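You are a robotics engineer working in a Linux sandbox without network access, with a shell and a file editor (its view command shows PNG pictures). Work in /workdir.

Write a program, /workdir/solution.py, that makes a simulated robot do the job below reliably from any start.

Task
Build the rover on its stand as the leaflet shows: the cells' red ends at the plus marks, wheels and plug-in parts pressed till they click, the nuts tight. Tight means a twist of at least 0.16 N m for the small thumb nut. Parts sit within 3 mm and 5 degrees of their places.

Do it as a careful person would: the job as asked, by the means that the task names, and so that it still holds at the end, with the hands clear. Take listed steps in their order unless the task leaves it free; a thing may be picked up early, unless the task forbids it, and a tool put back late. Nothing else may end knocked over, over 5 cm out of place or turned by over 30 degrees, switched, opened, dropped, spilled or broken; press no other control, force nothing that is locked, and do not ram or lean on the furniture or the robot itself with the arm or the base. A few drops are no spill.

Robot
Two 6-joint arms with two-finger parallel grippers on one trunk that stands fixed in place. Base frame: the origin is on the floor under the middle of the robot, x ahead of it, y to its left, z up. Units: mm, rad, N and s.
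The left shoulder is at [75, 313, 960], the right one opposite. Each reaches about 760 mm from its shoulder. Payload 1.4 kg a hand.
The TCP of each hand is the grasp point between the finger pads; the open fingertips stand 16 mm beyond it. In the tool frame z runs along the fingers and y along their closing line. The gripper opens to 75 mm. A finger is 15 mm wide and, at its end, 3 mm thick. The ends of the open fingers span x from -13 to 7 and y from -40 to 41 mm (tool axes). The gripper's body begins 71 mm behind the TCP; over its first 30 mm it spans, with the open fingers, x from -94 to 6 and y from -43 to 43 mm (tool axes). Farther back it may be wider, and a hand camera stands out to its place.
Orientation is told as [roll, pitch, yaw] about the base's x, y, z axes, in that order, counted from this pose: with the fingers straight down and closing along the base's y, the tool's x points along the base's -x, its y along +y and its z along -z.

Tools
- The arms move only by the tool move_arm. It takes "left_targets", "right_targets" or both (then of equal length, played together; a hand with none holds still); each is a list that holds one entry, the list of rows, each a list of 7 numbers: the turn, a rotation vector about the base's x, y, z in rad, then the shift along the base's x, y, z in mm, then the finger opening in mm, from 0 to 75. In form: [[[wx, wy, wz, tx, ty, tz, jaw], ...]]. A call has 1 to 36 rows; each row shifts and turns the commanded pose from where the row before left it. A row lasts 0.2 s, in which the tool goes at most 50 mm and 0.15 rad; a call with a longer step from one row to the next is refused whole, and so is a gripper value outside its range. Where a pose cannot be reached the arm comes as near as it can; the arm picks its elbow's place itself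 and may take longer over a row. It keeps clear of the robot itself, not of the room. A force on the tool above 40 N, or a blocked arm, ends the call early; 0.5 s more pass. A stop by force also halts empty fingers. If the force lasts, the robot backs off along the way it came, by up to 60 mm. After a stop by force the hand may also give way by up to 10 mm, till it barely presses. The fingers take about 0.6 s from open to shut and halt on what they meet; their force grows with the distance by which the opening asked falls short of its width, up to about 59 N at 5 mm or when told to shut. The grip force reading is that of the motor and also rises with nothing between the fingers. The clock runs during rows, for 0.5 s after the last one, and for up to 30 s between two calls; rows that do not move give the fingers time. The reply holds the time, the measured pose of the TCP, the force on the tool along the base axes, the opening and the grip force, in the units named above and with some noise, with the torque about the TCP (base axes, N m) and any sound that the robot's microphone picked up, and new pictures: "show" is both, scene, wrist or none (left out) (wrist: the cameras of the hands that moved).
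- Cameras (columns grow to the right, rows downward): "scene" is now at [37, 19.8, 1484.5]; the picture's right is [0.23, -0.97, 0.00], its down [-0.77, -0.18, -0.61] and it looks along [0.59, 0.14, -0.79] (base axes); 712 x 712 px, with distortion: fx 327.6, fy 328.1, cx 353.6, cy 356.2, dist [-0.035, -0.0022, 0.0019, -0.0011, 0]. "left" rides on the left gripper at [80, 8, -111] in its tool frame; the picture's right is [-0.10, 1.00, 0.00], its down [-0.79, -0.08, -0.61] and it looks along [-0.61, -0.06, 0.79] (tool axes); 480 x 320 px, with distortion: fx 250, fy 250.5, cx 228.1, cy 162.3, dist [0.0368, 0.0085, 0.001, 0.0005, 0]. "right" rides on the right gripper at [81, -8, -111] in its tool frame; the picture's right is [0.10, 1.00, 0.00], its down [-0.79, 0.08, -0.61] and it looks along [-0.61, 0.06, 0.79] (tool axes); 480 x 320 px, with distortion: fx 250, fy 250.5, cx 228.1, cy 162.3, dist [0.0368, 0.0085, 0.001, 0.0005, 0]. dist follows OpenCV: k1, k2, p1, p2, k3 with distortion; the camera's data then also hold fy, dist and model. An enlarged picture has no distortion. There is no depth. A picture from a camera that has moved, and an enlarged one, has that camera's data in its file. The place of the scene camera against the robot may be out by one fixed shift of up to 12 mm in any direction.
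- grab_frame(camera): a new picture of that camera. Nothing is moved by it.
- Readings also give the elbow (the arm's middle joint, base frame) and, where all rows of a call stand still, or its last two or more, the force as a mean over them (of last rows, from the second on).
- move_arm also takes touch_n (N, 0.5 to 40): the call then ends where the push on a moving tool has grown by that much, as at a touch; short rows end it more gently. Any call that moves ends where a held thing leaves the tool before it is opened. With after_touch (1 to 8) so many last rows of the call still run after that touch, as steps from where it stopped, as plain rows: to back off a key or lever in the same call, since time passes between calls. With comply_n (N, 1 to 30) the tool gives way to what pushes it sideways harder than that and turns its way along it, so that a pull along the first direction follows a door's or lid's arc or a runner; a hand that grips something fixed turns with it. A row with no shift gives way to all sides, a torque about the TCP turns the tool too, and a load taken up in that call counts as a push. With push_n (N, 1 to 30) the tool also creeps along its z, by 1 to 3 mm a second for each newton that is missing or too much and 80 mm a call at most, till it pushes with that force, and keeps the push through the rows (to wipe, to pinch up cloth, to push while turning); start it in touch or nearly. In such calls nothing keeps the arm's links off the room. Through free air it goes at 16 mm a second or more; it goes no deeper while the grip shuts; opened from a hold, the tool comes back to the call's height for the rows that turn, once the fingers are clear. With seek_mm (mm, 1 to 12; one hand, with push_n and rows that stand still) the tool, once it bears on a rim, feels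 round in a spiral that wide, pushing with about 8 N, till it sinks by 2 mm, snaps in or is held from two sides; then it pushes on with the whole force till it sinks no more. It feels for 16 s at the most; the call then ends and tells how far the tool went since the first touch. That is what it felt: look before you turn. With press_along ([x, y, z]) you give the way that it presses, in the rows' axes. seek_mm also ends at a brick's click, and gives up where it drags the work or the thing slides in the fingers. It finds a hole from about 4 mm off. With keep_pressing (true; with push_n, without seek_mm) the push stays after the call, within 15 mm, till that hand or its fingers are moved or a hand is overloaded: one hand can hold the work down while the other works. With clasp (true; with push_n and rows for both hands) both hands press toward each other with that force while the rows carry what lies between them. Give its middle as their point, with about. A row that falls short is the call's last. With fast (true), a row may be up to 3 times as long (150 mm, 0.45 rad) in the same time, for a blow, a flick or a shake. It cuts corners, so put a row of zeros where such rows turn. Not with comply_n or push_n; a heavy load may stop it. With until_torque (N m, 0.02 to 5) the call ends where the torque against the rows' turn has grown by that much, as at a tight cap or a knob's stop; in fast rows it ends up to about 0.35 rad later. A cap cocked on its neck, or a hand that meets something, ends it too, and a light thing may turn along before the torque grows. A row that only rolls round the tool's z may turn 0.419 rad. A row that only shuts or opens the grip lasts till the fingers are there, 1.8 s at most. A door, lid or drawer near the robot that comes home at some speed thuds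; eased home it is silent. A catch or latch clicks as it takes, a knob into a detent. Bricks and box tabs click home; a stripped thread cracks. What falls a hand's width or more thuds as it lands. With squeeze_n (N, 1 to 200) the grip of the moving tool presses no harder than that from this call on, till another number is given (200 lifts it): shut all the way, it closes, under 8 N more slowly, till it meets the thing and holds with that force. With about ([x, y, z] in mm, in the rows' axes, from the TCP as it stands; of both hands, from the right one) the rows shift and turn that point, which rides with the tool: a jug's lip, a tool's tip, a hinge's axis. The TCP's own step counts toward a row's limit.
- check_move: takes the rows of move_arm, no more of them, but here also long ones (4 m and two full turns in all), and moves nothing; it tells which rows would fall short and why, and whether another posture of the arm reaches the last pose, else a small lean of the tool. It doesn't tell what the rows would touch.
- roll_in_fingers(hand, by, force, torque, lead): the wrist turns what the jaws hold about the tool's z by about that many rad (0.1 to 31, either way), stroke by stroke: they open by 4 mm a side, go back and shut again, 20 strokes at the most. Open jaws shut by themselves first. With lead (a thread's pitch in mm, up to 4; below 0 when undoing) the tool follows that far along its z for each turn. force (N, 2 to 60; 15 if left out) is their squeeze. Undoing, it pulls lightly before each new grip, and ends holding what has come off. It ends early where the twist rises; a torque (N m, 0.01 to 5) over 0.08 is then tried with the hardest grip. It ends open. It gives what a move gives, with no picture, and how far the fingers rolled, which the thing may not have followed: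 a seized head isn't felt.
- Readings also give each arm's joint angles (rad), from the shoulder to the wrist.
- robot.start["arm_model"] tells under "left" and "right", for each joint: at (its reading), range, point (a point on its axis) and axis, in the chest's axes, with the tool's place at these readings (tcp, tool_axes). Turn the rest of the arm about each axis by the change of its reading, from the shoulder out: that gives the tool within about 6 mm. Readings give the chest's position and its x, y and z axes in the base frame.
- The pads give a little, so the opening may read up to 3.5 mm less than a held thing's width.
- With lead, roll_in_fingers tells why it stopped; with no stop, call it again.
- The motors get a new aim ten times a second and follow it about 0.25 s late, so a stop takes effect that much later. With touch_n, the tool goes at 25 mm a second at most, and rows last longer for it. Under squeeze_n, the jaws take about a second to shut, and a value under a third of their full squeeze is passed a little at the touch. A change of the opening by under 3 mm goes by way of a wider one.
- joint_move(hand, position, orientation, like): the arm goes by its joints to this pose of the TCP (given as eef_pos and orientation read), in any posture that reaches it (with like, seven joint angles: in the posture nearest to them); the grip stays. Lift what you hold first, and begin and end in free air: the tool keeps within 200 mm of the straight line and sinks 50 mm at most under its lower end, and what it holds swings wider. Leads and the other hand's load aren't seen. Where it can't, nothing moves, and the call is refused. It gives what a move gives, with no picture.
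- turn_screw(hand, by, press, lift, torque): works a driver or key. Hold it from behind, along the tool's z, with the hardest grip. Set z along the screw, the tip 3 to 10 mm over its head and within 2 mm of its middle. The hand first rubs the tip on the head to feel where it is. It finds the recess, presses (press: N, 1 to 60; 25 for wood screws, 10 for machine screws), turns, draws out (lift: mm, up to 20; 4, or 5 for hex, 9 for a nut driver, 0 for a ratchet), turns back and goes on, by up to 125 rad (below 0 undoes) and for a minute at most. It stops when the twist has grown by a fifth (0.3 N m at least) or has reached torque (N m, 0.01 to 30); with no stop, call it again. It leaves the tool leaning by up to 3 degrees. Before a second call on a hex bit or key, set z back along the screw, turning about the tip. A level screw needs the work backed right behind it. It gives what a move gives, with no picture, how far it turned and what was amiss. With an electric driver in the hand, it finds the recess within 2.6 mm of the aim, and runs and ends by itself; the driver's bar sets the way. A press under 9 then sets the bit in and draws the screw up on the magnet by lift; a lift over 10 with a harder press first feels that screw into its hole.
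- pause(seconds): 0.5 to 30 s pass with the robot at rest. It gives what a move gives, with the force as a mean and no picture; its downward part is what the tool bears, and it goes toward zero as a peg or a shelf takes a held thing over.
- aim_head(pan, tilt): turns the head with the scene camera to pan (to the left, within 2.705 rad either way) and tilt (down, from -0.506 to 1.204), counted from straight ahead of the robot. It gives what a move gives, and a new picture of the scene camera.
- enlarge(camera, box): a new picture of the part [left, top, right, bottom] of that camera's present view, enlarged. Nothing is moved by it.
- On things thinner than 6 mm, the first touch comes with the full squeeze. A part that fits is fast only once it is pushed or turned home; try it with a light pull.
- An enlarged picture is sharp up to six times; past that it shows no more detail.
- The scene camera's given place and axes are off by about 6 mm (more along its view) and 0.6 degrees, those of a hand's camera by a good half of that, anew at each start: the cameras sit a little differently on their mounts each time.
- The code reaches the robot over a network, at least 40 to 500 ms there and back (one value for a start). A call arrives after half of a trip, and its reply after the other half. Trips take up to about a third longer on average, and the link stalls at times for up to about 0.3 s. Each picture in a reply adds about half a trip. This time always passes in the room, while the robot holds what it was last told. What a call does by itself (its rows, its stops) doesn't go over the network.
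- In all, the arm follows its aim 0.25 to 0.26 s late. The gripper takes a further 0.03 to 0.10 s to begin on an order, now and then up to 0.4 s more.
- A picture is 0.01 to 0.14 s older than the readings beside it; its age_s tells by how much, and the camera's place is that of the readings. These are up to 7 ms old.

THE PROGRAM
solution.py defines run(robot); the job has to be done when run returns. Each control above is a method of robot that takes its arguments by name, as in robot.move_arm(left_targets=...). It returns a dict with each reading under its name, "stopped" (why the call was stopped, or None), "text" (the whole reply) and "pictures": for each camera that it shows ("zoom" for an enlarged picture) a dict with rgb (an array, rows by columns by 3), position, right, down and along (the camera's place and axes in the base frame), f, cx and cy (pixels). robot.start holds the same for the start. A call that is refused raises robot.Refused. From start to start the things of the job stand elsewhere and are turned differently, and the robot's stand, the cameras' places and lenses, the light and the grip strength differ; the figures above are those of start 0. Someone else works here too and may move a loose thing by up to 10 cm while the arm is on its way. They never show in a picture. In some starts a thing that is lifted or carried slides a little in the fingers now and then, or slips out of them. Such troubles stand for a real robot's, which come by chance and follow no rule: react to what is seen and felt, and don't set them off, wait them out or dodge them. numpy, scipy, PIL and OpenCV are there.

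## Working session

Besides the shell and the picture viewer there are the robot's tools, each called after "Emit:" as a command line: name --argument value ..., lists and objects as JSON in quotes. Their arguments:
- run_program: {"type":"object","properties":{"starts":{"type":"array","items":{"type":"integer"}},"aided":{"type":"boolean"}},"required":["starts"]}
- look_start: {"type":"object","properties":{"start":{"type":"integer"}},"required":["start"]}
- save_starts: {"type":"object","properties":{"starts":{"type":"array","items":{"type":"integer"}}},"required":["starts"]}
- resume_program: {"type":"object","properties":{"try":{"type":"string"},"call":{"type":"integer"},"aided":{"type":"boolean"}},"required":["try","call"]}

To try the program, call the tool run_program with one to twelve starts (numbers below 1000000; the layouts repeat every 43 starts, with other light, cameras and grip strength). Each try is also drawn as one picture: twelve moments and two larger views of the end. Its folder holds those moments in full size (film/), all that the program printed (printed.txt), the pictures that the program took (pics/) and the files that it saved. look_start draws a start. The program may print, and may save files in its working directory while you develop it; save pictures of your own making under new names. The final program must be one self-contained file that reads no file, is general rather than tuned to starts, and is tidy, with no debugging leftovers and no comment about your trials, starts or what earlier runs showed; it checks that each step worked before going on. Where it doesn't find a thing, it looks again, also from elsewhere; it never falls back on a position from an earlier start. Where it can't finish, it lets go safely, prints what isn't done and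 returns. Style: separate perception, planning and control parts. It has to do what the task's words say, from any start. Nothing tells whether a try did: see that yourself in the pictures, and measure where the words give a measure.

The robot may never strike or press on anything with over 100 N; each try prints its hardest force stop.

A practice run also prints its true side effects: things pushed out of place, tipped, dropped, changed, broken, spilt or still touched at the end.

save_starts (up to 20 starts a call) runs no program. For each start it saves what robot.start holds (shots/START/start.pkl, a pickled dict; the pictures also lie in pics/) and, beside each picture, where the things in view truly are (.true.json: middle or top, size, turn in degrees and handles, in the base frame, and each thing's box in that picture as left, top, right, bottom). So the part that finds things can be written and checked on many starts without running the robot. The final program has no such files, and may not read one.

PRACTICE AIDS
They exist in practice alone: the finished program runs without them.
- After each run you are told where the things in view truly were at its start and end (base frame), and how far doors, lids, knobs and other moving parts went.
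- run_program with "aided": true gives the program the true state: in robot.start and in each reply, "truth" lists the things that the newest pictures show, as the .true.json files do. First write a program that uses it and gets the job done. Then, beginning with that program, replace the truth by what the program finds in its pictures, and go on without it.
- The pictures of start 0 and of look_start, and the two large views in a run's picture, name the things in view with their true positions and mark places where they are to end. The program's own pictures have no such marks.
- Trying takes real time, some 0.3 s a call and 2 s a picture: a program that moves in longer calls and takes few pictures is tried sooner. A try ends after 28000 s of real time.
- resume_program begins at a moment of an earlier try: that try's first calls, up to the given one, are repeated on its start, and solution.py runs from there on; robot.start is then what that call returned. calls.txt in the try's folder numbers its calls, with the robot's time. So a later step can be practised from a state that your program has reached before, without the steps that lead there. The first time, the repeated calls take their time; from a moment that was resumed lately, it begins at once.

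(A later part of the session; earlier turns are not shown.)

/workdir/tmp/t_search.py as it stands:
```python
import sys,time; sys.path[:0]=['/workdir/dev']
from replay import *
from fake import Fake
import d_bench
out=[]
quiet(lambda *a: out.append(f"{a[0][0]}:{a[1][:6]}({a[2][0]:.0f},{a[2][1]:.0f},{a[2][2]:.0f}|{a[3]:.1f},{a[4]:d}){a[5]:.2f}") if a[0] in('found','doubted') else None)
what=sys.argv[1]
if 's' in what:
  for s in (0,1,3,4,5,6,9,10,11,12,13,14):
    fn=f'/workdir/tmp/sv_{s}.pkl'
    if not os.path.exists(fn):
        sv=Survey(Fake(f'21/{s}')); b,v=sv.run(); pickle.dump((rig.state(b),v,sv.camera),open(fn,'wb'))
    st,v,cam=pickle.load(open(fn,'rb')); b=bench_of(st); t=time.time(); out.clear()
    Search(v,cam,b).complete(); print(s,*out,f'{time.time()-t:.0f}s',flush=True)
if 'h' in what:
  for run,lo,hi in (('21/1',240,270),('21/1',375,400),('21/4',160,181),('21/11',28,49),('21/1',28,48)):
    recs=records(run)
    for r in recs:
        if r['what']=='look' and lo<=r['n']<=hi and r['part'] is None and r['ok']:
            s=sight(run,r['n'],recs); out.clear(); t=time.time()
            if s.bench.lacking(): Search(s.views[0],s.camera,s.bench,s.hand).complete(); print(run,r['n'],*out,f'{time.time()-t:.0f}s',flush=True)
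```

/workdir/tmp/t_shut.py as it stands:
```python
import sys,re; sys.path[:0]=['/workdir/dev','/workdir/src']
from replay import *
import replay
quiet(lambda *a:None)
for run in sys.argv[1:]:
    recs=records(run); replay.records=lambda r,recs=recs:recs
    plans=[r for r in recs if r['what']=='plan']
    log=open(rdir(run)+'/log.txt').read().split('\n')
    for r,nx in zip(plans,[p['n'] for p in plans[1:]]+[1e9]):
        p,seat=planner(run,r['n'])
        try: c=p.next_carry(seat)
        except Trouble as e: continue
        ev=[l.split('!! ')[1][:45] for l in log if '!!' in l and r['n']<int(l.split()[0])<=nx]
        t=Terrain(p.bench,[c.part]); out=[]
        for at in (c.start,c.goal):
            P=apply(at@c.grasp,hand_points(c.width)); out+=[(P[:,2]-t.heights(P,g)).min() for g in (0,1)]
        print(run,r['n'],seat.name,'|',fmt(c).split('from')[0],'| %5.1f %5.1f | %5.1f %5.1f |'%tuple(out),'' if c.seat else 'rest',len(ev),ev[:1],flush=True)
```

```bash
cd /workdir && cat src/g_plan.py
```

```text
from f_eyes import *


# ======================================================================
# Planning: which hand takes a part, how, and along which way
# ======================================================================

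def lattice(corners, pace):
    """Points that cover a quadrilateral."""
    a, b, c, d = np.asarray(corners, float)
    u, v = (np.linspace(0, 1, int(max(length(p), length(q)) / pace) + 2) for p, q in ((b - a, c - d), (d - a, c - b)))
    u, v = u[:, None, None], v[None, :, None]
    return ((1 - u) * (1 - v) * a + u * (1 - v) * b + u * v * c + (1 - u) * v * d).reshape(-1, 3)


def block_skin(x0, x1, y0, y1, z0, z1, pace):
    ring = [(x0, y0), (x1, y0), (x1, y1), (x0, y1)]
    sides = [[(*a, z0), (*b, z0), (*b, z1), (*a, z1)] for a, b in zip(ring, ring[1:] + ring[:1])]
    return np.vstack([lattice(face, pace) for face in sides + [[(*p, z1) for p in ring]]])


@functools.cache
def hand_skin():
    """Points on the shut hand, how each moves as the jaws open, and the gap that it should keep from things."""
    finger = np.vstack([lattice([(a[1], a[k], a[0]), (a[2], a[k], a[0]), (b[2], b[k], b[0]), (b[1], b[k], b[0])], 5 if b[0] > -20 else 12)
                        for a, b in zip(FINGER_SECTIONS, FINGER_SECTIONS[1:]) for k in (3, 4)])
    rigid = np.vstack([block_skin(-94, 6, -43, 43, -100, -70, 16), block_skin(-94, 25, -50, 50, -200, -105, 30),
                       block_skin(20, 96, -24, 24, -135, -97, 16)])
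    points = np.vstack([finger, finger * [1, -1, 1], rigid])
    opening = np.repeat([0.5, -0.5, 0], [len(finger), len(finger), len(rigid)])[:, None] * Y
    return points, opening, np.interp(-points[:, 2], [-10, 70], [2.5, 8])


def hand_points(opening):
    points, slide, _ = hand_skin()
    return points + slide * np.asarray(opening)[..., None, None]


class Terrain:
    """A map of the heights on the bench, in cells of 1 mm."""

    GAPS, HALF = (0, 1, 2, 3, 5, 8, 16), np.array([340, 620])

    def __init__(self, bench, without=()):
        self.corner = bench.chassis.pose[:2, 3] - self.HALF
        heights = np.full(2 * self.HALF, bench.level, np.float32)
        for body in bench.bodies([bench.mat, *without]) + bench.obstacles:
            points, planes = apply(body.pose, body.shape.points), body.shape.planes @ inverse(body.pose)
            for (a, b), (c, d) in zip(body.shape.point_ranges, body.shape.face_ranges):
                self.raise_to(heights, points[a:b], planes[c:d])
        self.maps = {}
        for gap in range(self.GAPS[-1] + 1):
            if gap in self.GAPS:
                self.maps[gap] = heights
            heights = cv2.dilate(heights, cv2.getStructuringElement(cv2.MORPH_RECT if gap % 2 else cv2.MORPH_CROSS, (3, 3)))

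    def raise_to(self, heights, points, planes):
        """Raise the map to the upper side of a convex solid."""
        flat = points[:, :2] - self.corner
        low, high = (np.clip(v, 0, heights.shape).astype(int) for v in (flat.min(axis=0), flat.max(axis=0) + 2))
        if np.all(high > low):
            inside = cv2.fillConvexPoly(np.zeros(high - low, np.uint8), cv2.convexHull(np.int32((flat - low)[:, ::-1] * 16)), 1, shift=4)
            x, y = (np.arange(a, b) + c for a, b, c in zip(low, high, self.corner))
            top = np.full(inside.shape, points[:, 2].max())
            for a, b, c, d in planes[planes[:, 2] > 0.2]:
                top = np.minimum(top, -(a * x[:, None] + b * y + d) / c)
            window = heights[low[0]:high[0], low[1]:high[1]]
            np.maximum(window, top, out=window, where=inside > 0, casting="unsafe")

    def heights(self, points, gap):
        """The greatest heights within a gap round some points."""
        x, y = (np.clip((points[..., k] - self.corner[k] + 0.5).astype(int), 0, 2 * self.HALF[k] - 1) for k in (0, 1))
        return self.maps[gap][x, y]

    def clearance(self, points):
        """How far, up to 8 mm, each point is from the things on the bench."""
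        clear = np.full(points.shape[:-1], 8.0)
        near = points[..., 2] < self.heights(points, 8) + 8
        close = points[near]
        clear[near] = np.max([np.minimum(gap, close[:, 2] - self.heights(close, gap)) for gap in self.GAPS[:-1]], axis=0)
        return clear

    def headroom(self, points):
        """How far some points stand above all that is near them."""
        return (points[..., 2] - self.heights(points, 16)).min(axis=-1)

    def room(self, points):
        """Like the headroom, but a wall beside the points only counts by how near it is."""
        return np.maximum(points[..., 2] - self.heights(points, 16), self.clearance(points) - 8).min(axis=-1)


class Grasps:
    """Ways to hold a kind of part: the tool's pose in the part's frame, the width and a cost for each.

    turns are the turns that map the part onto itself; those that turn it over cost a little.
    """

    def __init__(self, kind, tools, widths, costs):
        self.tools, self.widths, self.costs = np.array(tools), np.array(widths), np.array(costs)
        spins = [np.eye(3)] if kind.axis is None else [turn(kind.axis * a) for a in np.radians(np.arange(0, 360, 10))]
        self.turns = np.array([pose(axes=twin @ spin) for twin in kind.twins for spin in spins])
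        self.turn_costs = (0 if kind is SPACER else 0.8) * (np.arange(len(self.turns)) >= len(spins))


def keeps_off(kind, points):
    """Tell whether some points all lie outside a part."""
    points, planes = points[np.linalg.norm(points - kind.middle, axis=1) < kind.radius + 1], kind.shape.planes
    return np.maximum.reduceat(points @ planes[:, :3].T + planes[:, 3], [a for a, _ in kind.shape.face_ranges], axis=1).min(initial=1) > 0.2


@functools.cache
def grasps_of(kind):
    """All the grasps in which the fingers meet a part only with their pads; those that may catch a motor's corners cost more."""
    found = []
    for point, closing, width, cost in kind.pinches:
        skin = hand_points(width + 1.5)
        skin = skin[skin[:, 2] > -110]
        lengthwise = kind.axis is not None and abs(closing @ kind.axis) > 0.9
        start = -X if closing[2] > 0.9 else unit(np.cross(closing, np.cross(closing, Z)))
        pitches = np.radians(np.arange(-45, 46, 15) if lengthwise else np.arange(0, 360, 7.5))
        signs = (1, -1) if kind.axis is None or lengthwise else (1,)
        for pitch, sign, (bite, loss) in itertools.product(pitches, signs, kind.bites):
            along = turn(closing * pitch) @ start
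            tool = pose(point - bite * along, np.c_[np.cross(sign * closing, along), sign * closing, along])
            if keeps_off(kind, apply(tool, skin)):
                narrow = kind is MOTOR and not keeps_off(kind, apply(tool, np.vstack([skin - 3 * X, skin + 3 * X])))
                found.append((tool, width, cost + loss + 7 * narrow))
    return Grasps(kind, *zip(*found))


def posture_costs(arm, tools, entry=Z, fine=False):
    """Best are joints far from their stops, fingers that point down and close level, and a camera that looks down past the robot.

    For fine work it matters more that the camera looks down, since it tells distances along its view poorly.
    """
    costs = np.full(tools.shape[:-2], np.inf)
    downward = (tools[..., 2, 2] < -0.5) & (np.abs(tools[..., 2, 1]) < 0.65)
    T = tools[downward]
    away = T.copy()
    away[:, :3, 3] += 20 * entry + 45 * Z
    q = arm.calibration.joints(T)
    margin = np.minimum(arm.margin(q), arm.margin(arm.calibration.joints(away)))
    view, place, to_camera = -(T[:, 2, :3] @ arm.mount[:3, 2]), T[:, :3, 3], T[:, :3, :3] @ arm.mount[:3, 3]
    passing = place + to_camera * np.clip((PLATE_TOP - place[:, 2:]) / np.maximum(to_camera[:, 2:], 1), 0, 1)
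    hidden = np.clip((PLATE_FRONT + 25 - passing[:, 0]) / 15, 0, 1) * (np.abs(passing[:, 1]) < PLATE_SIDE)
    cost = (0.9 * np.maximum(0.18 / np.maximum(margin, 0.03) - 1, 0) + 4 * np.maximum(q[:, 2] - 2.5, 0) + 1.5 * (1 + T[:, 2, 2])
            + 6 * T[:, 2, 1] ** 2 + 4.5 * np.maximum(0.6 - view, 0) + fine * np.interp(view, (-0.3, 0.2, 0.5), (16, 3, 0)) + 6 * hidden)
    for tool, loss in arm.shunned:
        unlike = (3 - np.sum(T[:, :3, :3] * tool[:3, :3], axis=(1, 2))) / 0.1 + np.sum((place - tool[:3, 3]) ** 2, axis=1) / 20 ** 2
        cost += loss * np.exp(-unlike)
    costs[downward] = np.where(margin > 0.03, cost, np.inf)
    return costs


def crowding(tools, openings, terrain):
    """A cost for how near the hand comes to things at each of some poses; the robot keeps a wide-open hand off its plate."""
    costs = np.zeros(len(tools))
    for k in range(0, len(tools), 100):
        turns, places = np.swapaxes(tools[k:k + 100, :3, :3], 1, 2), tools[k:k + 100, None, :3, 3]
        share = (terrain.clearance(hand_points(openings[k:k + 100]) @ turns + places) / hand_skin()[2]).min(axis=1, initial=1)
        costs[k:k + 100] = np.where(share > 0.3, 6 * (1 - share) ** 2, np.inf)
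        if places[..., 0].min() < PLATE_FRONT + 150:
            x, y, z = np.moveaxis(hand_points(WIDEST_JAW) @ turns + places, -1, 0)
            beside = (z > PLATE_BOTTOM - 8) & (z < PLATE_TOP - 20) & (np.abs(y) < PLATE_SIDE + 10)
            costs[k:k + 100] += 0.25 * (beside * (PLATE_FRONT + 20 - x)).max(axis=1, initial=0)
    return costs


def snagging(tools, widths, terrain):
    """A cost for how near the ends of the shut fingers come to things at each of some poses."""
    ends = hand_points(widths)[:, hand_skin()[0][:, 2] > -20] @ np.swapaxes(tools[:, :3, :3], 1, 2) + tools[:, None, :3, 3]
    return np.interp((ends[..., 2] - terrain.heights(ends, 1)).min(axis=1), (-1.5, 0, 1.2), (10, 2.5, 0))


class Stance:
    """The best way for one arm to have each grasp on a part at one pose.

    It is worked out lazily: costs holds lower bounds until work_out has been called for a grasp.
    plays: by how much the fingers may open beyond the part's width, each with a cost.
    """

    TAKING, RELEASING = ((12, 0.0), (8, 0.3), (5, 1.8)), ((14, 0.0), (8.4, 0.05), (5.6, 0.2), (3.5, 0.6))

    def __init__(self, arm, grasps, at, terrain, entry=Z, releasing=False):
        self.arm, self.grasps, self.terrain, self.entry = arm, grasps, terrain, entry
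        self.plays = self.RELEASING if releasing else self.TAKING
        self.turned = at @ grasps.turns
        self.postures = posture_costs(arm, self.turned[None] @ grasps.tools[:, None], entry, releasing) + grasps.turn_costs
        self.costs = self.postures.min(axis=1)
        self.done = ~np.isfinite(self.costs)
        self.spins, self.openings = np.zeros(len(self.costs), int), np.zeros(len(self.costs))

    def work_out(self, chosen):
        chosen = chosen[~self.done[chosen]]
        self.costs[chosen], self.done[chosen] = np.inf, True
        for spins, (play, loss) in itertools.product(np.argsort(self.postures[chosen], axis=1).T, self.plays):
            hopeful = self.postures[chosen, spins] + loss < self.costs[chosen] - 0.1
            if hopeful.any():
                k, spin = chosen[hopeful], spins[hopeful]
                tools, widths = self.turned[spin] @ self.grasps.tools[k], self.grasps.widths[k]
                opening = np.minimum(widths + play, WIDEST_JAW)
                costs = self.postures[k, spin] + loss + crowding(tools, opening, self.terrain) + snagging(tools, widths, self.terrain)
                better = costs < self.costs[k]
                self.costs[k[better]], self.openings[k[better]], self.spins[k[better]] = costs[better], opening[better], spin[better]


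def cheapest(stances):
    """The cost and the number of the grasp that serves best in all of some stances."""
    while True:
        costs = stances[0].grasps.costs + sum(s.costs for s in stances)
        order = np.argsort(costs)
        if not np.isfinite(costs[order[0]]) or all(s.done[order[0]] for s in stances):
            return costs[order[0]], order[0]
        for stance in stances:
            stance.work_out(order[~stance.done[order] & np.isfinite(costs[order])][:12])


class Carry:
    """The cheapest way to take a part from one pose to another with one grasp, given a stance for each arm at both.

    engaged tells that the part may have entered its seat, and spot how far beside the goal that is being sought.
    turn is the first turn that a nut is to get there.
    """

    def __init__(self, takes, leaves):
        (self.cost, k), take, leave = min(((cheapest(pair), *pair) for pair in zip(takes, leaves)), key=lambda c: c[0][0])
        self.arm, self.entry, self.grasp, self.width = take.arm, leave.entry, take.grasps.tools[k], take.grasps.widths[k]
        self.start, self.opening, self.take_cost = take.turned[take.spins[k]], take.openings[k], take.costs[k]
        self.goal, self.release = leave.turned[leave.spins[k]], leave.openings[k]
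        self.part, self.seat, self.engaged, self.spot, self.turn = None, None, False, np.zeros(2), 0.0

    def across(self):
        """Two directions square to the way in."""
        first = unit(X - self.entry * self.entry[0])
        return np.array([first, np.cross(self.entry, first)])

    def tool(self, way, aside=(0, 0), spin=0.0):
        """The tool's pose when the part is some way short of its goal, and maybe a little aside and spun."""
        shift = way * self.entry + (self.spot + aside) @ self.across()
        return nudged(self.goal, np.r_[spin * self.entry, shift]) @ inverse(self.arm.hold)

    def spots(self, pace):
        """Where to seek the seat; sight is least sure along the camera's view."""
        x, y = unit(self.across() @ (self.goal - self.arm.pose @ self.arm.mount)[:3, 3])
        return pace * np.array([(0, 0), (1, 0), (-1, 0), (0, 1), (0, -1), (2, 0), (-2, 0), (0, 0)]) @ [[x, y], [-y, x]]

    def bearing(self, way, force, aside=(0, 0), spin=0.0):
        """The aim with which the part, if it is held up at that pose, is pressed toward its goal."""
        tool = self.tool(way, aside, spin)
        return self.arm.bearing(tool, (tool @ self.arm.hold)[:3, 3], -force * self.entry)

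    def gentle_force(self):
        return 6.0 / self.arm.softness(self.goal[:3, 3], self.entry)

    def shun(self, loss):
        self.arm.shunned += [(self.start @ self.grasp, loss), (self.goal @ self.grasp, loss)]

    def way_left(self):
        return (self.arm.pose @ self.arm.hold - self.goal)[:3, 3] @ self.entry

    def aside(self):
        """How far the part is beside its way in."""
        return self.across() @ (self.arm.pose @ self.arm.hold - self.goal)[:3, 3] - self.spot


class Stroke:
    """The best clockwise turn that an arm can give a nut on its post with one of some grasps.

    drift is by how much the arm's reckoning has strayed from the post at the end of the turn.
    """

    STEP, LONGEST, OPENING = np.radians(5), 32, 32.0

    def __init__(self, arm, at, tools, losses, terrain):
        spins = np.array([at @ pose(axes=rot_z(-a)) for a in np.arange(72) * self.STEP])
        tools, losses = tools[(at @ tools)[:, 2, 2] < -0.5], losses[(at @ tools)[:, 2, 2] < -0.5]
        T = spins[None] @ tools[:, None]
        costs = posture_costs(arm, T)
        open_ = costs < 3.5
        cramped = crowding(T[open_], np.full(open_.sum(), self.OPENING), terrain)
        costs[open_] += np.where(cramped < 1.5, cramped, np.inf)
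        costs[~open_] = np.inf
        worst = np.maximum.accumulate([np.roll(costs, -n, axis=1) for n in range(self.LONGEST + 1)])
        totals = 0.5 * worst + losses[:, None] + 30 / (np.arange(self.LONGEST + 1)[:, None, None] + 0.5)
        self.arm, self.cost, self.drift = arm, totals.min(initial=np.inf), np.zeros(3)
        if np.isfinite(self.cost):
            n, k, spin = np.unravel_index(totals.argmin(), totals.shape)
            self.angle, self.start, self.grasp = n * self.STEP, spins[spin], tools[k]

    def tool(self, angle, height):
        """The tool's pose when it has turned by an angle, with the nut at some height over its seat."""
        return shifted(self.start, height * Z + self.drift * angle / self.angle) @ pose(axes=rot_z(-angle)) @ self.grasp

    def height(self, nut):
        return (nut.pose - self.start)[2, 3]

    def path(self, angles, heights, pace, force=0.0):
        n = int(abs(angles[1] - angles[0]) / pace) + 1
        return [self.arm.bearing(self.tool(*at), self.start[:3, 3], -force * Z)
                for at in np.linspace(*np.transpose([angles, heights]), n + 1)[1:]]


class Planner:
    """Chooses the next carry for a seat: straight there if it can, else to a better place on the bench."""

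    REGRASP = 4.0

    def __init__(self, bench, arms):
        self.bench, self.arms = bench, arms

    def stances(self, kind, at, terrain, **options):
        return [Stance(arm, grasps_of(kind), at, terrain, **options) for arm in self.arms]

    def next_carry(self, seat):
        kind, chassis = seat.kind, self.bench.chassis.pose
        takes = {p: self.stances(kind, p.pose, Terrain(self.bench, [p])) for p in self.bench.loose(kind)}
        parts = [p for p, stances in takes.items() if any(np.isfinite(cheapest([s])[0]) for s in stances)]
        if not parts:
            raise Trouble(f"no hand can get at the {kind.name}")
        takes = [takes[p] for p in parts]
        seats = [s for s in STEPS[STEPS.index(seat):] if s.kind is kind and self.bench.mounted(s) is None][:len(parts)]
        terrain = Terrain(self.bench, parts)
        leaves = [self.stances(kind, chassis @ s.pose, terrain, entry=chassis[:3, :3] @ s.entry, releasing=True) for s in seats]
        carries = [[Carry(take, leave) for take in takes] for leave in leaves]
        order = min(itertools.permutations(range(len(parts)), len(seats)), key=lambda order: 0.01 * self.way(parts[order[0]], seat)
                    * (kind is not SPACER) + sum(min(row[k].cost, 12) for row, k in zip(carries, order)))
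        k = next((k for k in order if self.way(parts[k], seat) < 15), order[0])
        carry = carries[0][k]
        carry.seat = seat
        least = min(cheapest([s])[0] for s in leaves[0]) + min(cheapest([s])[0] for s in takes[k])
        if not np.isfinite(least):
            raise Trouble(f"no hand can get at the place of the {kind.name}")
        if carry.cost > least + self.REGRASP:
            carry = min(carry, self.detour(parts[k], takes[k], leaves[0]), key=lambda c: c.cost)
        if not np.isfinite(carry.cost):
            raise Trouble(f"no way is found to bring the {kind.name} to its place")
        carry.part = parts[k]
        return carry

    def way(self, part, seat):
        return length(part.pose[:3, 3] - (self.bench.chassis.pose @ seat.pose)[:3, 3])

    def free_places(self, part, terrain):
        """Level places with room round them, in easy reach of the left, both or the right arm."""
        bench, room = self.bench, part.kind.radius + 14
        x0, y0 = bench.chassis.pose[:2, 3]
        spots = np.array([(x, y, 0) for x in np.arange(bench.front + room + 10, x0 + 130, 10) for y in np.arange(y0 - 480, y0 + 480, 10)])
        ring = np.array([(r * np.cos(a), r * np.sin(a), 0) for r in np.linspace(0, room, 5) for a in np.arange(12) * np.pi / 6])
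        heights = terrain.heights(spots[:, None] + ring, 5)
        spots[:, 2] = heights.max(axis=1)
        spots = spots[(np.ptp(heights, axis=1) < 1) & (spots[:, 2] < bench.level + BOARD_HEIGHT + 1)]
        cramped = np.clip(terrain.heights(spots[:, None] + 3 * ring, 16) - spots[:, 2:], 0, 40).mean(axis=1)
        return [spots[np.argmin(np.hypot(spots[:, 0] - 400, spots[:, 1] - y) + 8 * cramped)] for y in (260, 0, -260)] if len(spots) else []

    def resting_poses(self, part, terrain):
        """Poses in which a part can be put down at the free places."""
        kind = part.kind
        for place, rest in itertools.product(self.free_places(part, terrain), resting_turns(kind)):
            upright = kind.axis is not None and abs(rest[2] @ kind.axis) > 0.99
            if rest[2, 2] > 0.99 or kind is SPACER or part.pose[2, 2] < 0.8:
                for yaw in [0] if upright else np.radians(np.arange(0, 180 if kind in (WHEEL, SPACER) else 360, 45)):
                    axes = rot_z(yaw) @ rest
                    yield pose(place - axes @ kind.middle - Z * ((kind.shape.points - kind.middle) @ axes[2]).min(), axes)

    def detour(self, part, takes, leaves):
        """The first carry of the cheapest chain that rests the part on its way, once if that will do."""
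        terrain = Terrain(self.bench, [part])
        stops = [self.stances(part.kind, at, terrain) for at in self.resting_poses(part, terrain)
                 if not is_near(turned_like(part.kind, at, part.pose), part.pose, 15, 15)]
        carries = [Carry(takes, stop) for stop in stops]
        first = np.array([c.cost for c in carries]) + self.REGRASP
        onward = np.array([Carry(stop, leaves).cost for stop in stops])
        if len(stops) and (first + onward).min() > first.min() + onward.min() + 1.5 * self.REGRASP:
            for stance in itertools.chain(*stops):
                stance.work_out(np.arange(len(stance.costs)))
            costs = np.array([np.concatenate([s.costs + s.grasps.costs / 2 for s in stop]) for stop in stops])
            for _ in range(3):
                onward = np.minimum(onward, (costs + (costs + onward[:, None]).min(axis=0)).min(axis=1) + self.REGRASP)
        for carry, total in zip(carries, first + onward):
            carry.cost = total
        return min(carries, key=lambda c: c.cost, default=Carry(takes, leaves))

    def confirm(self, carry):
        """Tell whether a carry is still good, now that its part has been seen from near."""
        part = carry.part
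        tool = part.pose @ carry.grasp
        cost = posture_costs(carry.arm, tool[None]) + crowding(tool[None], np.array([carry.opening]), Terrain(self.bench, [part]))
        return is_near(tool, carry.start @ carry.grasp, 15, 17) and cost[0] < carry.take_cost + 1.5

    def way_in(self, part, seat):
        """How far a part that has entered a seat has still to go; infinite if it lies elsewhere."""
        goal, entry = self.bench.chassis.pose @ seat.pose, self.bench.chassis.pose[:3, :3] @ seat.entry
        at = turned_like(part.kind, part.pose, goal)
        way = np.clip((at - goal)[:3, 3] @ entry, 0, part.kind.depth)
        return way if is_near(at, shifted(goal, way * entry), 2.5, 6) else np.inf

    def held(self, arm):
        return Grasps(arm.load.kind, [inverse(arm.hold)], [arm.held_width + 0.5], [0])

    def adjust(self, carry):
        """Bring a carry into line with how its part sits in the fingers; tell whether it can still be done."""
        arm = carry.arm
        stance = Stance(arm, self.held(arm), carry.goal, Terrain(self.bench, [arm.load]), carry.entry, releasing=True)
        if np.isfinite(cheapest([stance])[0]):
            carry.goal, carry.release = stance.turned[stance.spins[0]], stance.openings[0]
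            return True
        return is_near(carry.tool(0), carry.goal @ carry.grasp, 3.5, 4)

    def set_down(self, carry):
        """Turn a carry into one that rests its part on the bench; tell whether a place is found."""
        arm = carry.arm
        terrain = Terrain(self.bench, [arm.load])
        stances = [Stance(arm, self.held(arm), at, terrain) for at in self.resting_poses(arm.load, terrain)]
        stance = min(stances, key=lambda s: cheapest([s])[0], default=None)
        if stance is None or not np.isfinite(stance.costs[0]):
            return False
        carry.seat, carry.entry, carry.goal, carry.release = None, Z, stance.turned[stance.spins[0]], stance.openings[0]
        return True

    def first_turn(self, carry):
        """Spin the goal of a nut so that the hand can go on to turn it, and note by which angle it can."""
        arm = carry.arm
        at, terrain = self.bench.chassis.pose @ carry.seat.pose, Terrain(self.bench, [arm.load])
        stroke = Stroke(arm, at, inverse(arm.hold)[None], np.zeros(1), terrain)
        usable = np.isfinite(stroke.cost) and stroke.angle > 0.3
        carry.goal, carry.turn = (stroke.start, stroke.angle) if usable else (carry.goal, 0.0)

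    def stroke(self, nut):
        at, terrain, grasps = self.bench.chassis.pose @ nut.seat.pose, Terrain(self.bench, [nut]), grasps_of(NUT)
        firm = grasps.costs < 0.8
        stroke = min((Stroke(arm, at, grasps.tools[firm], grasps.costs[firm], terrain) for arm in self.arms), key=lambda s: s.cost)
        if not np.isfinite(stroke.cost) or stroke.angle < 0.3:
            raise Trouble("no hand can turn the nut")
        return stroke

    def practice_postures(self, arm):
        """Unlike postures over the bench, each with an opening, in which an arm can learn its errors."""
        side = -arm.linkage.sign
        for x, y, z, roll, pitch, opening in ((-130, 90, 130, 0, 0.15, 75), (-60, 170, 110, 0.9, 0.1, 45), (-70, 60, 90, -0.7, 0.45, 30)):
            place = self.bench.chassis.pose[:3, 3] + (x, side * y, z)
            out = place[:2] - arm.linkage.base[:2]
            axes = rot_z(np.arctan2(out[1], out[0])) @ rot_y(np.pi - pitch) @ rot_z(side * roll)
            while arm.margin(arm.calibration.joints(pose(place, axes))) < 0.1 and length(place[:2] - arm.linkage.base[:2]) > 300:
                place[:2] -= 10 * unit(out)
            yield arm.calibration.joints(pose(place, axes)), opening

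    def lookout(self, place):
        """The arm and the tool pose that serve best to look at a place from above, or None."""
        terrain, rated = Terrain(self.bench), []
        axes = [pose(axes=rot_z(yaw) @ rot_y(np.pi + lean) @ rot_z(roll))
                for yaw, lean, roll in itertools.product(np.arange(12) * np.pi / 6, (0, 0.3, 0.6), np.arange(12) * np.pi / 6)]
        for arm in self.arms:
            tools = pose(place) @ np.array(axes) @ pose(-apply(arm.mount, (0, -50, 250)))
            costs = posture_costs(arm, tools) + 3 * tools[:, 2, :3] @ arm.mount[:3, 2]
            rated += [(costs[k], arm, tools[k]) for k in np.argsort(costs)[:40]
                      if np.isfinite(costs[k]) and terrain.headroom(apply(tools[k], hand_points(WIDEST_JAW))) > 25]
        return min(rated, key=lambda r: r[0])[1:] if rated else None

    def scan_places(self, near):
        """Places whose surroundings cover the bench, beginning near some place."""
        middle = np.r_[self.bench.chassis.pose[:2, 3], self.bench.level]
        return sorted((middle + (x, y, 0) for x in (-90, 90) for y in (-400, -200, 0, 200, 400)), key=lambda p: length((p - near)[:2]))


def parking(arm):
    return arm.linkage.joints(pose((230, -480 * arm.linkage.sign, 1020), rot_y(np.pi)))


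def carried_points(arm, opening=None):
    """Points on the hand and on what it holds, in the tool frame."""
    points = hand_points(arm.width if opening is None else opening)
    return points if arm.load is None else np.vstack([points, apply(arm.hold, arm.load.shape.points)])


def above(arm, tool, terrain, least, room=18):
    """A pose at least some way over a tool pose, at which the hand and its load stand clear of the bench."""
    for rise in np.arange(least, least + 100, 4):
        lifted = shifted(tool, rise * Z)
        if terrain.headroom(apply(lifted, carried_points(arm))) > room:
            return lifted
    return shifted(tool, (least + 30) * Z)


def route(arm, goal, terrain):
    """Joint angles that lead to a posture over everything on the bench, and not much higher."""
    points, rated = carried_points(arm, max(arm.width, arm.jaw)), []
    ups = [np.array([0, -lift, fold, 0, 0, 0])
           for lift, fold in ((0, 0), (0.05, 0), (0.1, 0), (0.17, 0.03), (0.26, 0.08), (0.4, 0.25), (0.6, 0.5))]
    for first, last in sorted((pair for pair in np.ndindex(len(ups), len(ups)) if np.ptp(pair) < 3), key=sum):
        corners = [arm.q] + [arm.q + ups[first]] * (first > 0) + [goal + ups[last]] * (last > 0) + [goal]
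        path = [q for start, end in zip(corners, corners[1:]) for q in arm.sweep(end, start)]
        tools = np.array([arm.calibration.tool(q) for q in [arm.q] + path])
        tools = np.concatenate([np.linspace(a, b, 4, endpoint=False) for a, b in zip(tools, tools[1:])] + [tools[-1:]])
        room = terrain.room(points @ np.swapaxes(tools[:, :3, :3], 1, 2) + tools[:, None, :3, 3])
        way = np.r_[0, np.cumsum(np.linalg.norm(np.diff(tools[:, :3, 3], axis=0), axis=1))]
        wanted = np.minimum(np.minimum(room[0] + 0.2 * way, room[-1] + 0.2 * (way[-1] - way)) - 4, 30)
        shortfall = np.sum(np.maximum(wanted - room, 0) ** 2)
        rated.append((shortfall + 8 * (first + last), room.min() - min(room[0], room[-1], 8), path))
        if shortfall < 5:
            break
    _, spare, path = min(rated, key=lambda r: r[0] + 1e4 * (r[1] < -4))
    if spare < -4:
        raise Trouble("no free way is found for the arm")
    return path


def way_up(tool):
    """Straight up or, close to the robot's plate, up and away from that."""
    return unit(Z + X * np.clip((PLATE_FRONT + 62 - tool[0, 3]) / 30, 0, 1))


def way_out(tool):
    """The direction nearest to the way up in which open fingers slide off a part."""
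    up, closing = way_up(tool), tool[:3, 1]
    return unit(up - (up @ closing) * closing)
```

```bash
cd /workdir && (time python3 tmp/t_shut.py 23/22 23/62 > tmp/shut_a.txt 2>&1) 2>&1 | grep real & cd /workdir; (time python3 tmp/t_shut.py 23/25 23/97 > tmp/shut_b.txt 2>&1) 2>&1 | grep real; wait; cat tmp/shut_a.txt | cut -c1-190 | head -70
```

```text
real	0m18.823s
real	0m22.814s
23/22 28 rear cell | right cost 3.7 w18 +8 +14 (24, -10, 30, 0.16) (22, 0, 29, 0.29)  |   2.6   2.6 |   4.3   4.3 |  0 []
23/22 56 front cell | right cost 1.7 w18 +12 +14 (22, 0, 29, 0.19) (22, 0, 29, 0.29)  |   2.6   2.6 |   2.5   2.5 |  0 []
23/22 86 line sensor | right cost 0.4 w14 +12 +14 (15, 0, 37, 0.32) (14, 0, 37, 0.31)  |   6.9   6.9 |   3.5   3.5 |  0 []
23/22 115 caster | right cost 4.7 w27 +12 +14 (42, -2, 84, 0.14) (29, 0, 22, 0.32)  |   3.7   3.7 |   3.3   3.3 |  0 []
23/22 145 left motor | right cost 12.9 w25 +12 +12 (30, 0, 22, 0.19) (29, 0, 22, 0.26)  |  10.9  10.9 |  11.0  11.0 | rest 4 ['The motor has not gone in.']
23/22 229 left motor | right cost 4.7 w25 +12 +4 (22, 0, 74, 0.29) (22, 0, 74, 0.15)  |   5.4   3.4 |   5.3   3.4 |  1 ['left motor: the motor has slipped']
23/22 254 left motor | right cost 5.9 w25 +12 +4 (21, 0, 73, 0.29) (22, 0, 74, 0.15)  |   5.9   3.9 |   5.3   3.4 |  0 []
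23/22 287 right motor | right cost 1.0 w25 +12 +14 (22, 0, 74, 0.31) (22, 0, 74, 0.2)  |   9.0   9.0 |   5.3   3.4 |  0 []
23/22 321 left wheel | left cost 4.3 w56 +12 +14 (22, 0, 29, 0.29) (29, 19, 29, 0.21)  |  21.6  14.5 |  17.3   9.5 |  0 []
23/22 354 right wheel | right cost 0.2 w56 +12 +14 (0, 0, 52, 0.32) (9, 9, 50, 0.32)  |  17.0  17.0 |  26.7  26.7 |  0 []
23/22 384 rear spacer | right cost 6.5 w13 +12 +14 (38, 0, 14, 0.19) (37, 0, 14, 0.32)  |  10.6  10.6 |  10.6  10.6 |  0 []
23/22 416 left spacer | left cost 2.0 w13 +12 +6 (29, 0, 81, 0.2) (30, 0, 81, 0.09)  |  12.6  12.6 |  12.6  12.6 |  0 []
23/22 452 right spacer | left cost 4.0 w13 +12 +12 (0, 0, 52, 0.24) (0, 0, 52, 0.32)  |  12.0  12.0 |  12.0  12.0 | rest 0 []
23/22 476 right spacer | right cost 0.0 w13 +12 +14 (7, 0, 59, 0.26) (7, 0, 59, 0.31)  |  11.5  11.5 |  11.4  11.4 |  0 []
23/22 509 deck | right cost 1.2 w43 +12 +14 (22, 0, 29, 0.32) (22, 0, 29, 0.32)  |  18.1  18.1 |  21.8  19.4 |  0 []
23/22 541 rear nut | right cost 1.8 w22 +12 +14 (29, 0, 81, 0.27) (29, 0, 81, 0.13)  |   2.7   2.7 |   2.7   2.7 |  0 []
23/22 652 left nut | right cost 0.1 w22 +12 +14 (7, 0, 59, 0.32) (7, 0, 59, 0.2)  |   2.4   2.4 |   2.4   2.4 |  0 []
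23/22 741 right nut | right cost 0.0 w22 +12 +14 (0, 0, 52, 0.32) (0, 0, 52, 0.26)  |   3.0   3.0 |   3.0   3.0 |  0 []
23/22 825 beacon | right cost 2.0 w21 +12 +14 (37, 0, 86, 0.1) (37, 0, 86, 0.22)  |  10.5   6.2 |   9.1   3.3 |  2 ['The beacon has not gone in.']
23/22 887 beacon | right cost 0.9 w21 +12 +14 (37, 0, 86, 0.22) (37, 0, 86, 0.22)  |  13.0   7.2 |   9.1   3.3 |  17 ['beacon: the beacon is not where it was']
23/62 40 rear cell | left cost 2.2 w18 +12 +6 (22, 0, 30, 0.28) (24, 9, 30, 0.31)  |   4.4   4.4 |   2.6   2.5 |  0 []
23/62 72 front cell | left cost 1.0 w18 +12 +8 (14, 0, 37, 0.3) (17, 9, 37, 0.32)  |   4.9   4.9 |   3.0   2.9 |  0 []
23/62 103 line sensor | left cost 0.1 w14 +12 +14 (7, 0, 44, 0.32) (7, 0, 45, 0.29)  |   5.9   5.9 |   2.4   2.4 |  0 []
23/62 133 caster | right cost 0.1 w27 +12 +8 (6, 0, 45, 0.32) (7, 0, 45, 0.29)  |  17.2  17.2 |   2.9   2.9 |  0 []
23/62 173 left motor | left cost 5.0 w25 +12 +12 (0, 0, 52, 0.32) (0, 0, 52, 0.32)  |   7.5   7.5 |   7.5   7.5 | rest 0 []
23/62 198 left motor | left cost 1.1 w25 +12 +14 (30, 0, 81, 0.27) (29, 0, 81, 0.13)  |   8.7   8.7 |   3.0   1.7 |  0 []
23/62 235 right motor | right cost 2.6 w25 +12 +14 (22, 0, 74, 0.28) (22, 0, 74, 0.16)  |   5.3   3.3 |   5.3   3.4 |  1 ['right motor: the fingers have not shut on the']
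23/62 249 right motor | right cost 4.3 w25 +12 +14 (22, 0, 74, 0.28) (22, 0, 74, 0.17)  |   5.5   3.6 |   5.3   3.4 |  1 ['right motor: the fingers have not shut on the']
23/62 262 right motor | right cost 5.7 w25 +12 +12 (0, 0, 52, 0.32) (0, 0, 52, 0.32)  |   7.7   5.9 |   7.5   7.5 | rest 0 []
23/62 289 right motor | right cost 1.7 w25 +12 +14 (30, 0, 81, 0.26) (30, 0, 81, 0.19)  |   8.7   8.7 |   3.0   1.7 |  0 []
23/62 324 left wheel | left cost 0.2 w56 +12 +14 (15, 0, 67, 0.3) (14, 0, 67, 0.16)  |  16.1  12.6 |  36.0  36.0 |  0 []
23/62 354 right wheel | right cost 0.3 w56 +12 +14 (22, 0, 74, 0.29) (22, 0, 74, 0.21)  |  15.9  15.9 |  25.9   6.3 |  0 []
23/62 384 rear spacer | right cost 6.1 w13 +12 +14 (37, 0, 14, 0.25) (37, 0, 15, 0.28)  |  10.7  10.6 |  10.6  10.6 |  0 []
23/62 412 left spacer | left cost 0.0 w13 +12 +14 (7, 0, 59, 0.22) (7, 0, 59, 0.23)  |  11.4  11.4 |  11.4  11.4 |  0 []
23/62 445 right spacer | left cost 1.0 w13 +12 +6 (29, 0, 81, 0.25) (29, 0, 81, 0.12)  |  10.4  10.4 |  10.4  10.4 |  0 []
23/62 480 deck | right cost 2.6 w25 +12 +14 (22, 0, 30, 0.32) (22, 0, 30, 0.32)  |  18.1  18.1 |  16.7  16.5 |  0 []
23/62 512 rear nut | right cost 6.3 w22 +12 +14 (37, 0, 15, 0.25) (37, 0, 15, 0.31)  |   2.7   2.7 |   2.7   2.7 |  0 []
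23/62 626 left nut | right cost 1.3 w22 +12 +14 (29, 0, 81, 0.25) (29, 0, 81, 0.2)  |   2.7   2.7 |   2.7   2.7 |  0 []
23/62 725 right nut | right cost 0.0 w22 +12 +14 (7, 0, 59, 0.32) (7, 0, 59, 0.2)  |   2.4   2.4 |   2.4   2.4 |  0 []
23/62 817 beacon | right cost 4.3 w21 +12 +14 (29, 0, 22, 0.2) (29, 0, 22, 0.27)  |   8.3   8.3 |  11.1   2.6 |  0 []
23/62 852 distance sensor | right cost 3.3 w44 +8 +14 (22, 0, 30, 0.3) (22, 0, 30, 0.32)  |  17.5  16.5 |  23.4  23.4 |  0 []
23/62 882 control module | right cost 2.5 w34 +12 +6 (22, 0, 74, 0.28) (22, 0, 74, 0.1)  |   1.3   1.3 |   2.4   1.3 |  0 []
```

```bash
cd /workdir && (time python3 tmp/t_search.py s > tmp/n2_s.txt 2>&1) 2>&1 | grep real & cd /workdir; (time python3 tmp/t_search.py h > tmp/n2_h.txt 2>&1) 2>&1 | grep real; wait; tail -3 tmp/n2_s.txt | cut -c1-200; tail -3 tmp/new_s.txt | cut -c1-200;  diff tmp/new_s.txt tmp/n2_s.txt | cut -c1-200 | head -30; diff tmp/new_h.txt tmp/n2_h.txt | cut -c1-200 | head -30
```

```text
real	0m19.771s
real	0m34.047s
12 f:caster(381,249,775|1.0,1)1.67 f:spacer(667,295,766|1.0,1)1.34 f:spacer(652,329,766|1.0,1)1.31 f:spacer(705,300,766|1.0,1)1.20 2s
13 f:caster(318,202,755|1.0,1)1.83 f:spacer(517,193,766|1.0,1)1.30 f:spacer(699,206,756|1.0,1)1.28 f:spacer(617,216,766|1.0,1)1.24 2s
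14 f:caster(302,147,767|1.0,1)1.67 f:spacer(557,212,758|1.0,1)1.33 f:spacer(498,105,768|1.0,1)1.33 f:spacer(481,227,768|1.0,1)1.24 2s
12 f:caster(381,249,775|1.0,1)1.67 f:spacer(653,329,766|1.0,1)1.33 f:spacer(667,295,766|1.0,1)1.32 f:spacer(705,300,766|1.0,1)1.24 2s
13 f:caster(318,202,755|1.0,1)1.83 f:spacer(517,193,766|1.0,1)1.35 f:spacer(698,206,756|1.0,1)1.31 f:spacer(617,216,766|1.0,1)1.25 2s
14 f:caster(302,147,767|1.0,1)1.67 f:spacer(498,105,768|1.0,1)1.35 f:spacer(557,212,758|1.0,1)1.32 f:spacer(480,227,768|1.0,1)1.28 2s
1,12c1,12
< 0 f:caster(379,24,763|1.0,1)1.82 f:spacer(617,316,774|1.0,1)1.26 f:spacer(539,316,774|1.0,1)1.16 f:spacer(391,354,756|-0.0,1)1.12 2s
< 1 f:caster(202,138,777|1.0,1)1.87 f:spacer(376,273,778|1.0,1)1.35 f:spacer(497,312,778|1.0,1)1.42 f:spacer(328,314,778|1.0,1)1.33 2s
< 3 f:caster(229,128,762|1.0,1)1.89 f:spacer(550,292,763|1.0,1)1.39 f:spacer(497,159,773|1.0,1)1.32 f:spacer(467,286,773|1.0,1)1.30 2s
< 4 f:contro(285,-424,752|1.0,1)1.19 f:line s(284,231,753|1.0,1)1.60 f:caster(622,-29,756|1.0,1)1.80 f:spacer(618,232,757|1.0,1)1.34 f:spacer(572,228,767|1.0,1)1.25 f:spacer(536,205,767|1.0,1)1.16 6s
< 5 f:caster(516,50,769|1.0,1)1.72 f:spacer(594,202,760|1.0,1)1.40 f:spacer(420,182,770|1.0,1)1.33 2s
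< 6 f:caster(486,112,757|1.0,1)1.63 f:spacer(599,196,768|1.0,1)1.36 f:spacer(615,294,768|1.0,1)1.33 f:spacer(659,308,750|-0.0,1)1.07 2s
< 9 f:caster(598,104,776|1.0,1)1.59 f:spacer(642,271,777|1.0,1)1.37 f:spacer(679,275,767|1.0,1)1.36 f:spacer(530,239,777|1.0,1)1.25 2s
< 10 f:caster(660,171,754|0.3,1)1.62 f:spacer(320,348,756|1.0,1)1.41 f:spacer(571,260,766|1.0,1)1.37 f:spacer(674,293,756|1.0,1)1.30 1s
< 11 f:caster(278,65,759|1.0,1)1.70 f:spacer(481,296,770|1.0,1)1.30 f:spacer(406,331,770|1.0,1)1.21 d:spacer(542,351,752|0.0,1)1.01 3s
< 12 f:caster(381,249,775|1.0,1)1.67 f:spacer(653,329,766|1.0,1)1.33 f:spacer(667,295,766|1.0,1)1.32 f:spacer(705,300,766|1.0,1)1.24 2s
< 13 f:caster(318,202,755|1.0,1)1.83 f:spacer(517,193,766|1.0,1)1.35 f:spacer(698,206,756|1.0,1)1.31 f:spacer(617,216,766|1.0,1)1.25 2s
< 14 f:caster(302,147,767|1.0,1)1.67 f:spacer(498,105,768|1.0,1)1.35 f:spacer(557,212,758|1.0,1)1.32 f:spacer(480,227,768|1.0,1)1.28 2s
---
> 0 f:caster(379,24,763|1.0,1)1.82 f:spacer(617,316,774|1.0,1)1.20 f:spacer(539,317,774|1.0,1)1.11 f:spacer(390,354,756|0.0,1)1.06 2s
> 1 f:caster(202,138,777|1.0,1)1.87 f:spacer(497,312,778|1.0,1)1.41 f:spacer(376,273,778|1.0,1)1.32 f:spacer(328,314,778|1.0,1)1.32 2s
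> 3 f:caster(229,128,762|1.0,1)1.89 f:spacer(550,292,763|1.0,1)1.34 f:spacer(467,286,773|1.0,1)1.33 f:spacer(497,159,773|1.0,1)1.31 3s
> 4 f:contro(285,-424,752|1.0,1)1.19 f:line s(284,231,753|1.0,1)1.60 f:caster(622,-29,756|1.0,1)1.80 f:spacer(618,232,757|1.0,1)1.31 f:spacer(572,228,767|1.0,1)1.21 f:spacer(536,205,767|1.0,1)1.14 6s
> 5 f:caster(516,50,769|1.0,1)1.72 f:spacer(594,202,760|1.0,1)1.37 f:spacer(420,182,770|1.0,1)1.32 2s
> 6 f:caster(486,112,757|1.0,1)1.63 f:spacer(599,196,768|1.0,1)1.33 f:spacer(615,294,768|1.0,1)1.33 d:spacer(659,308,750|0.0,1)1.03 3s
> 9 f:caster(598,104,776|1.0,1)1.59 f:spacer(642,271,777|1.0,1)1.37 f:spacer(679,275,767|1.0,1)1.33 f:spacer(530,239,777|1.0,1)1.28 2s
> 10 f:caster(660,171,754|0.3,1)1.62 f:spacer(320,348,756|1.0,1)1.40 f:spacer(571,260,766|1.0,1)1.39 f:spacer(674,294,756|1.0,1)1.27 1s
> 11 f:caster(278,65,759|1.0,1)1.70 f:spacer(481,296,770|1.0,1)1.29 f:spacer(406,331,770|1.0,1)1.19 d:spacer(542,351,753|0.0,1)0.93 3s
> 12 f:caster(381,249,775|1.0,1)1.67 f:spacer(667,295,766|1.0,1)1.34 f:spacer(652,329,766|1.0,1)1.31 f:spacer(705,300,766|1.0,1)1.20 2s
> 13 f:caster(318,202,755|1.0,1)1.83 f:spacer(517,193,766|1.0,1)1.30 f:spacer(699,206,756|1.0,1)1.28 f:spacer(617,216,766|1.0,1)1.24 2s
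> 14 f:caster(302,147,767|1.0,1)1.67 f:spacer(557,212,758|1.0,1)1.33 f:spacer(498,105,768|1.0,1)1.33 f:spacer(481,227,768|1.0,1)1.24 2s
18c18
< 21/4 160 f:line s(283,232,752|1.0,0)1.09 2s
---
> 21/4 160 f:line s(283,232,752|1.0,0)1.09 3s
28,34c28,34
< 21/11 28 d:spacer(492,318,770|1.0,1)0.85 1s
< 21/11 30 d:spacer(468,223,770|1.0,1)0.98 1s
< 21/11 32 d:spacer(467,170,760|1.0,1)1.01 1s
< 21/11 34 d:spacer(542,352,752|-0.0,1)0.98 1s
< 21/11 37 d:spacer(340,-278,760|1.0,1)0.94 0s
< 21/11 40 d:spacer(442,361,770|1.0,1)0.82 1s
< 21/11 43 d:spacer(245,-392,760|1.0,1)1.00 1s
---
> 21/11 28 d:spacer(492,318,770|1.0,1)0.88 1s
> 21/11 30 d:spacer(503,223,770|1.0,1)0.96 1s
> 21/11 32 d:spacer(467,171,760|1.0,1)0.95 1s
> 21/11 34 d:spacer(542,352,753|0.0,1)0.98 1s
> 21/11 37 d:spacer(340,-278,760|1.0,1)0.73 0s
> 21/11 40 d:spacer(442,361,770|1.0,1)0.95 1s
> 21/11 43 f:spacer(244,-394,760|1.0,1)1.05 1s
36c36
< 21/11 48 f:spacer(542,351,752|-0.0,1)1.16 0s
---
> 21/11 48 f:spacer(542,351,753|-0.0,1)1.14 0s
```

```bash
cd /workdir && cat tmp/t_any.py | head -40; cat dev/use.sh
```

```text
import sys,time; sys.path[:0]=['/workdir/dev']
from replay import *
import copy
rng=np.random.default_rng(int(sys.argv[1])); runs=sys.argv[2].split(','); steps=list(map(int,sys.argv[3].split(','))); reps=int(sys.argv[4])
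for k in steps:
  seat=STEPS[k]; kind=seat.kind
  for i,rest in enumerate(resting_turns(kind)):
    res=[]
    for rep in range(reps):
        run=runs[rng.integers(len(runs))]
        n=min(r['n'] for r in records(run) if r['what']=='plan' and r['seat']==seat.name)
        P,_=planner(run,n); b=P.bench
        for p in b.loose(kind): b.parts.remove(p)
        T=Terrain(b); x0,y0=b.chassis.pose[:2,3]
        while True:
            place=np.array([rng.uniform(max(x0-190,185),x0+120),y0+rng.uniform(-300,300),0]); axes=rot_z(rng.uniform(0,6.3))@rest
            pts=(kind.shape.points-kind.middle)@axes.T+place; h=T.heights(pts,1)
            if np.ptp(h)<1 and h.max()<b.level+11: break
        place[2]=h.max()-((kind.shape.points-kind.middle)@axes[2]).min()
        part=Part(kind,pose(place-axes@kind.middle,axes)); b.parts.append(part); out=None; costs=[]
        for hop in range(5):
            try: c=P.next_carry(seat)
            except Trouble as e: out=str(e)[:14]; break
            costs.append(round(c.cost)); c.part.pose=c.goal
            if c.seat: out='ok'; break
        res.append(f"{out}{len(costs)}" + ('' if out=='ok' else f"@{place[0]:.0f},{place[1]:.0f}"))
    print(kind.name,np.round(rest[2],1),res,flush=True)
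#!/bin/bash
# usage: use.sh 'python expression in s giving the steps' [real seconds]
cat > /workdir/solution.py <<EOT
import os; os.environ['OMP_NUM_THREADS']=os.environ['OPENBLAS_NUM_THREADS']='1'
import sys; sys.path[:0]=['/workdir/dev','/workdir/src']
import rig
def run(robot):
    s=int(os.getcwd().split('start')[-1].split('/')[0].split('_')[0])
    rig.drive(robot,$1,${2:-1e9})
EOT
```

```bash
cd /workdir && export OMP_NUM_THREADS=1 OPENBLAS_NUM_THREADS=1; (timeout 200 python3 tmp/t_any.py 1 23/20,23/21,23/23,23/24,23/62,23/45 15,16 8 > tmp/any_a.txt 2>&1 &  timeout 200 python3 tmp/t_any.py 2 23/20,23/21,23/23,23/24,23/62,23/45 4,5,0 6 > tmp/any_b.txt 2>&1; wait); cat tmp/any_a.txt tmp/any_b.txt | cut -c1-200
```

```text
beacon [0. 0. 1.] ['ok1', 'ok1', 'ok1', 'ok1', 'ok1', 'ok1', 'ok1', 'ok2']
beacon [-0.  0. -1.] ['ok3', 'ok2', 'ok3', 'ok2', 'ok2', 'ok3', 'ok2', 'ok2']
beacon [ 0.3  0.7 -0.7] ['ok2', 'ok2', 'ok2', 'ok2', 'ok2', 'ok2', 'ok2', 'ok2']
beacon [-1.   0.1  0. ] ['ok2', 'ok1', 'ok1', 'ok2', 'ok2', 'ok1', 'ok1', 'ok2']
distance sensor [0. 0. 1.] ['ok1', 'ok1', 'ok2', 'ok1', 'ok1', 'ok1', 'ok1', 'ok1']
distance sensor [ 0.1  0.  -1. ] ['ok3', 'ok4', 'ok3', 'ok3', 'ok4', 'no hand can ge0@522,109', 'ok4', 'ok4']
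distance sensor [0.  0.8 0.6] ['ok2', 'ok1', 'ok2', 'ok2', 'ok2', 'ok2', 'ok2', 'ok2']
distance sensor [ 0.2 -0.8  0.5] ['ok2', 'ok1', 'ok1', 'ok2', 'ok1', 'ok1', 'ok1', 'ok1']
distance sensor [ 0.4 -0.8  0.4] ['ok2', 'ok2', 'ok2', 'ok1', 'ok1', 'no hand can ge0@554,-199', 'ok2', 'ok2']
distance sensor [0.4 0.8 0.4] ['ok2', 'ok2', 'ok2', 'ok2', 'no hand can ge0@489,-252', 'ok2', 'no hand can ge0@561,-235', 'ok1']
distance sensor [-1.   0.  -0.1] ['ok3', 'ok4', 'ok3', 'ok3', 'ok2', 'ok3', 'ok3', 'ok2']
distance sensor [ 1.   0.  -0.1] ['ok2', 'ok2', 'ok2', 'ok3', 'ok2', 'ok3', 'ok2', 'ok2']
motor [0. 0. 1.] ['ok2', 'no hand can ge0@372,-317', 'ok2', 'ok2', 'ok1', 'ok2']
motor [0. 1. 0.] ['ok2', 'ok2', 'ok2', 'ok2', 'ok2', 'ok1']
motor [0. 0. 1.] ['ok1', 'ok2', 'ok2', 'ok1', 'ok1', 'ok1']
motor [0. 1. 0.] ['ok1', 'ok1', 'ok1', 'ok2', 'ok2', 'ok1']
cell [ 0.1 -0.   1. ] ['ok1', 'ok1', 'ok2', 'ok2', 'ok2', 'ok1']
cell [-0.  -1.   0.1] ['ok2', 'ok2', 'ok2', 'ok1', 'ok2', 'ok2']
cell [0. 1. 0.] ['ok1', 'ok1', 'ok2', 'ok2', 'ok2', 'ok2']
```

```bash
cd /workdir && rm -rf tmp/src_024 && cp -r src tmp/src_024 && dev/use.sh 'range(18)' 8400 && df -h /workdir | tail -1
```

```text
/dev/vda        252G  5.9G   76G   8% /
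```

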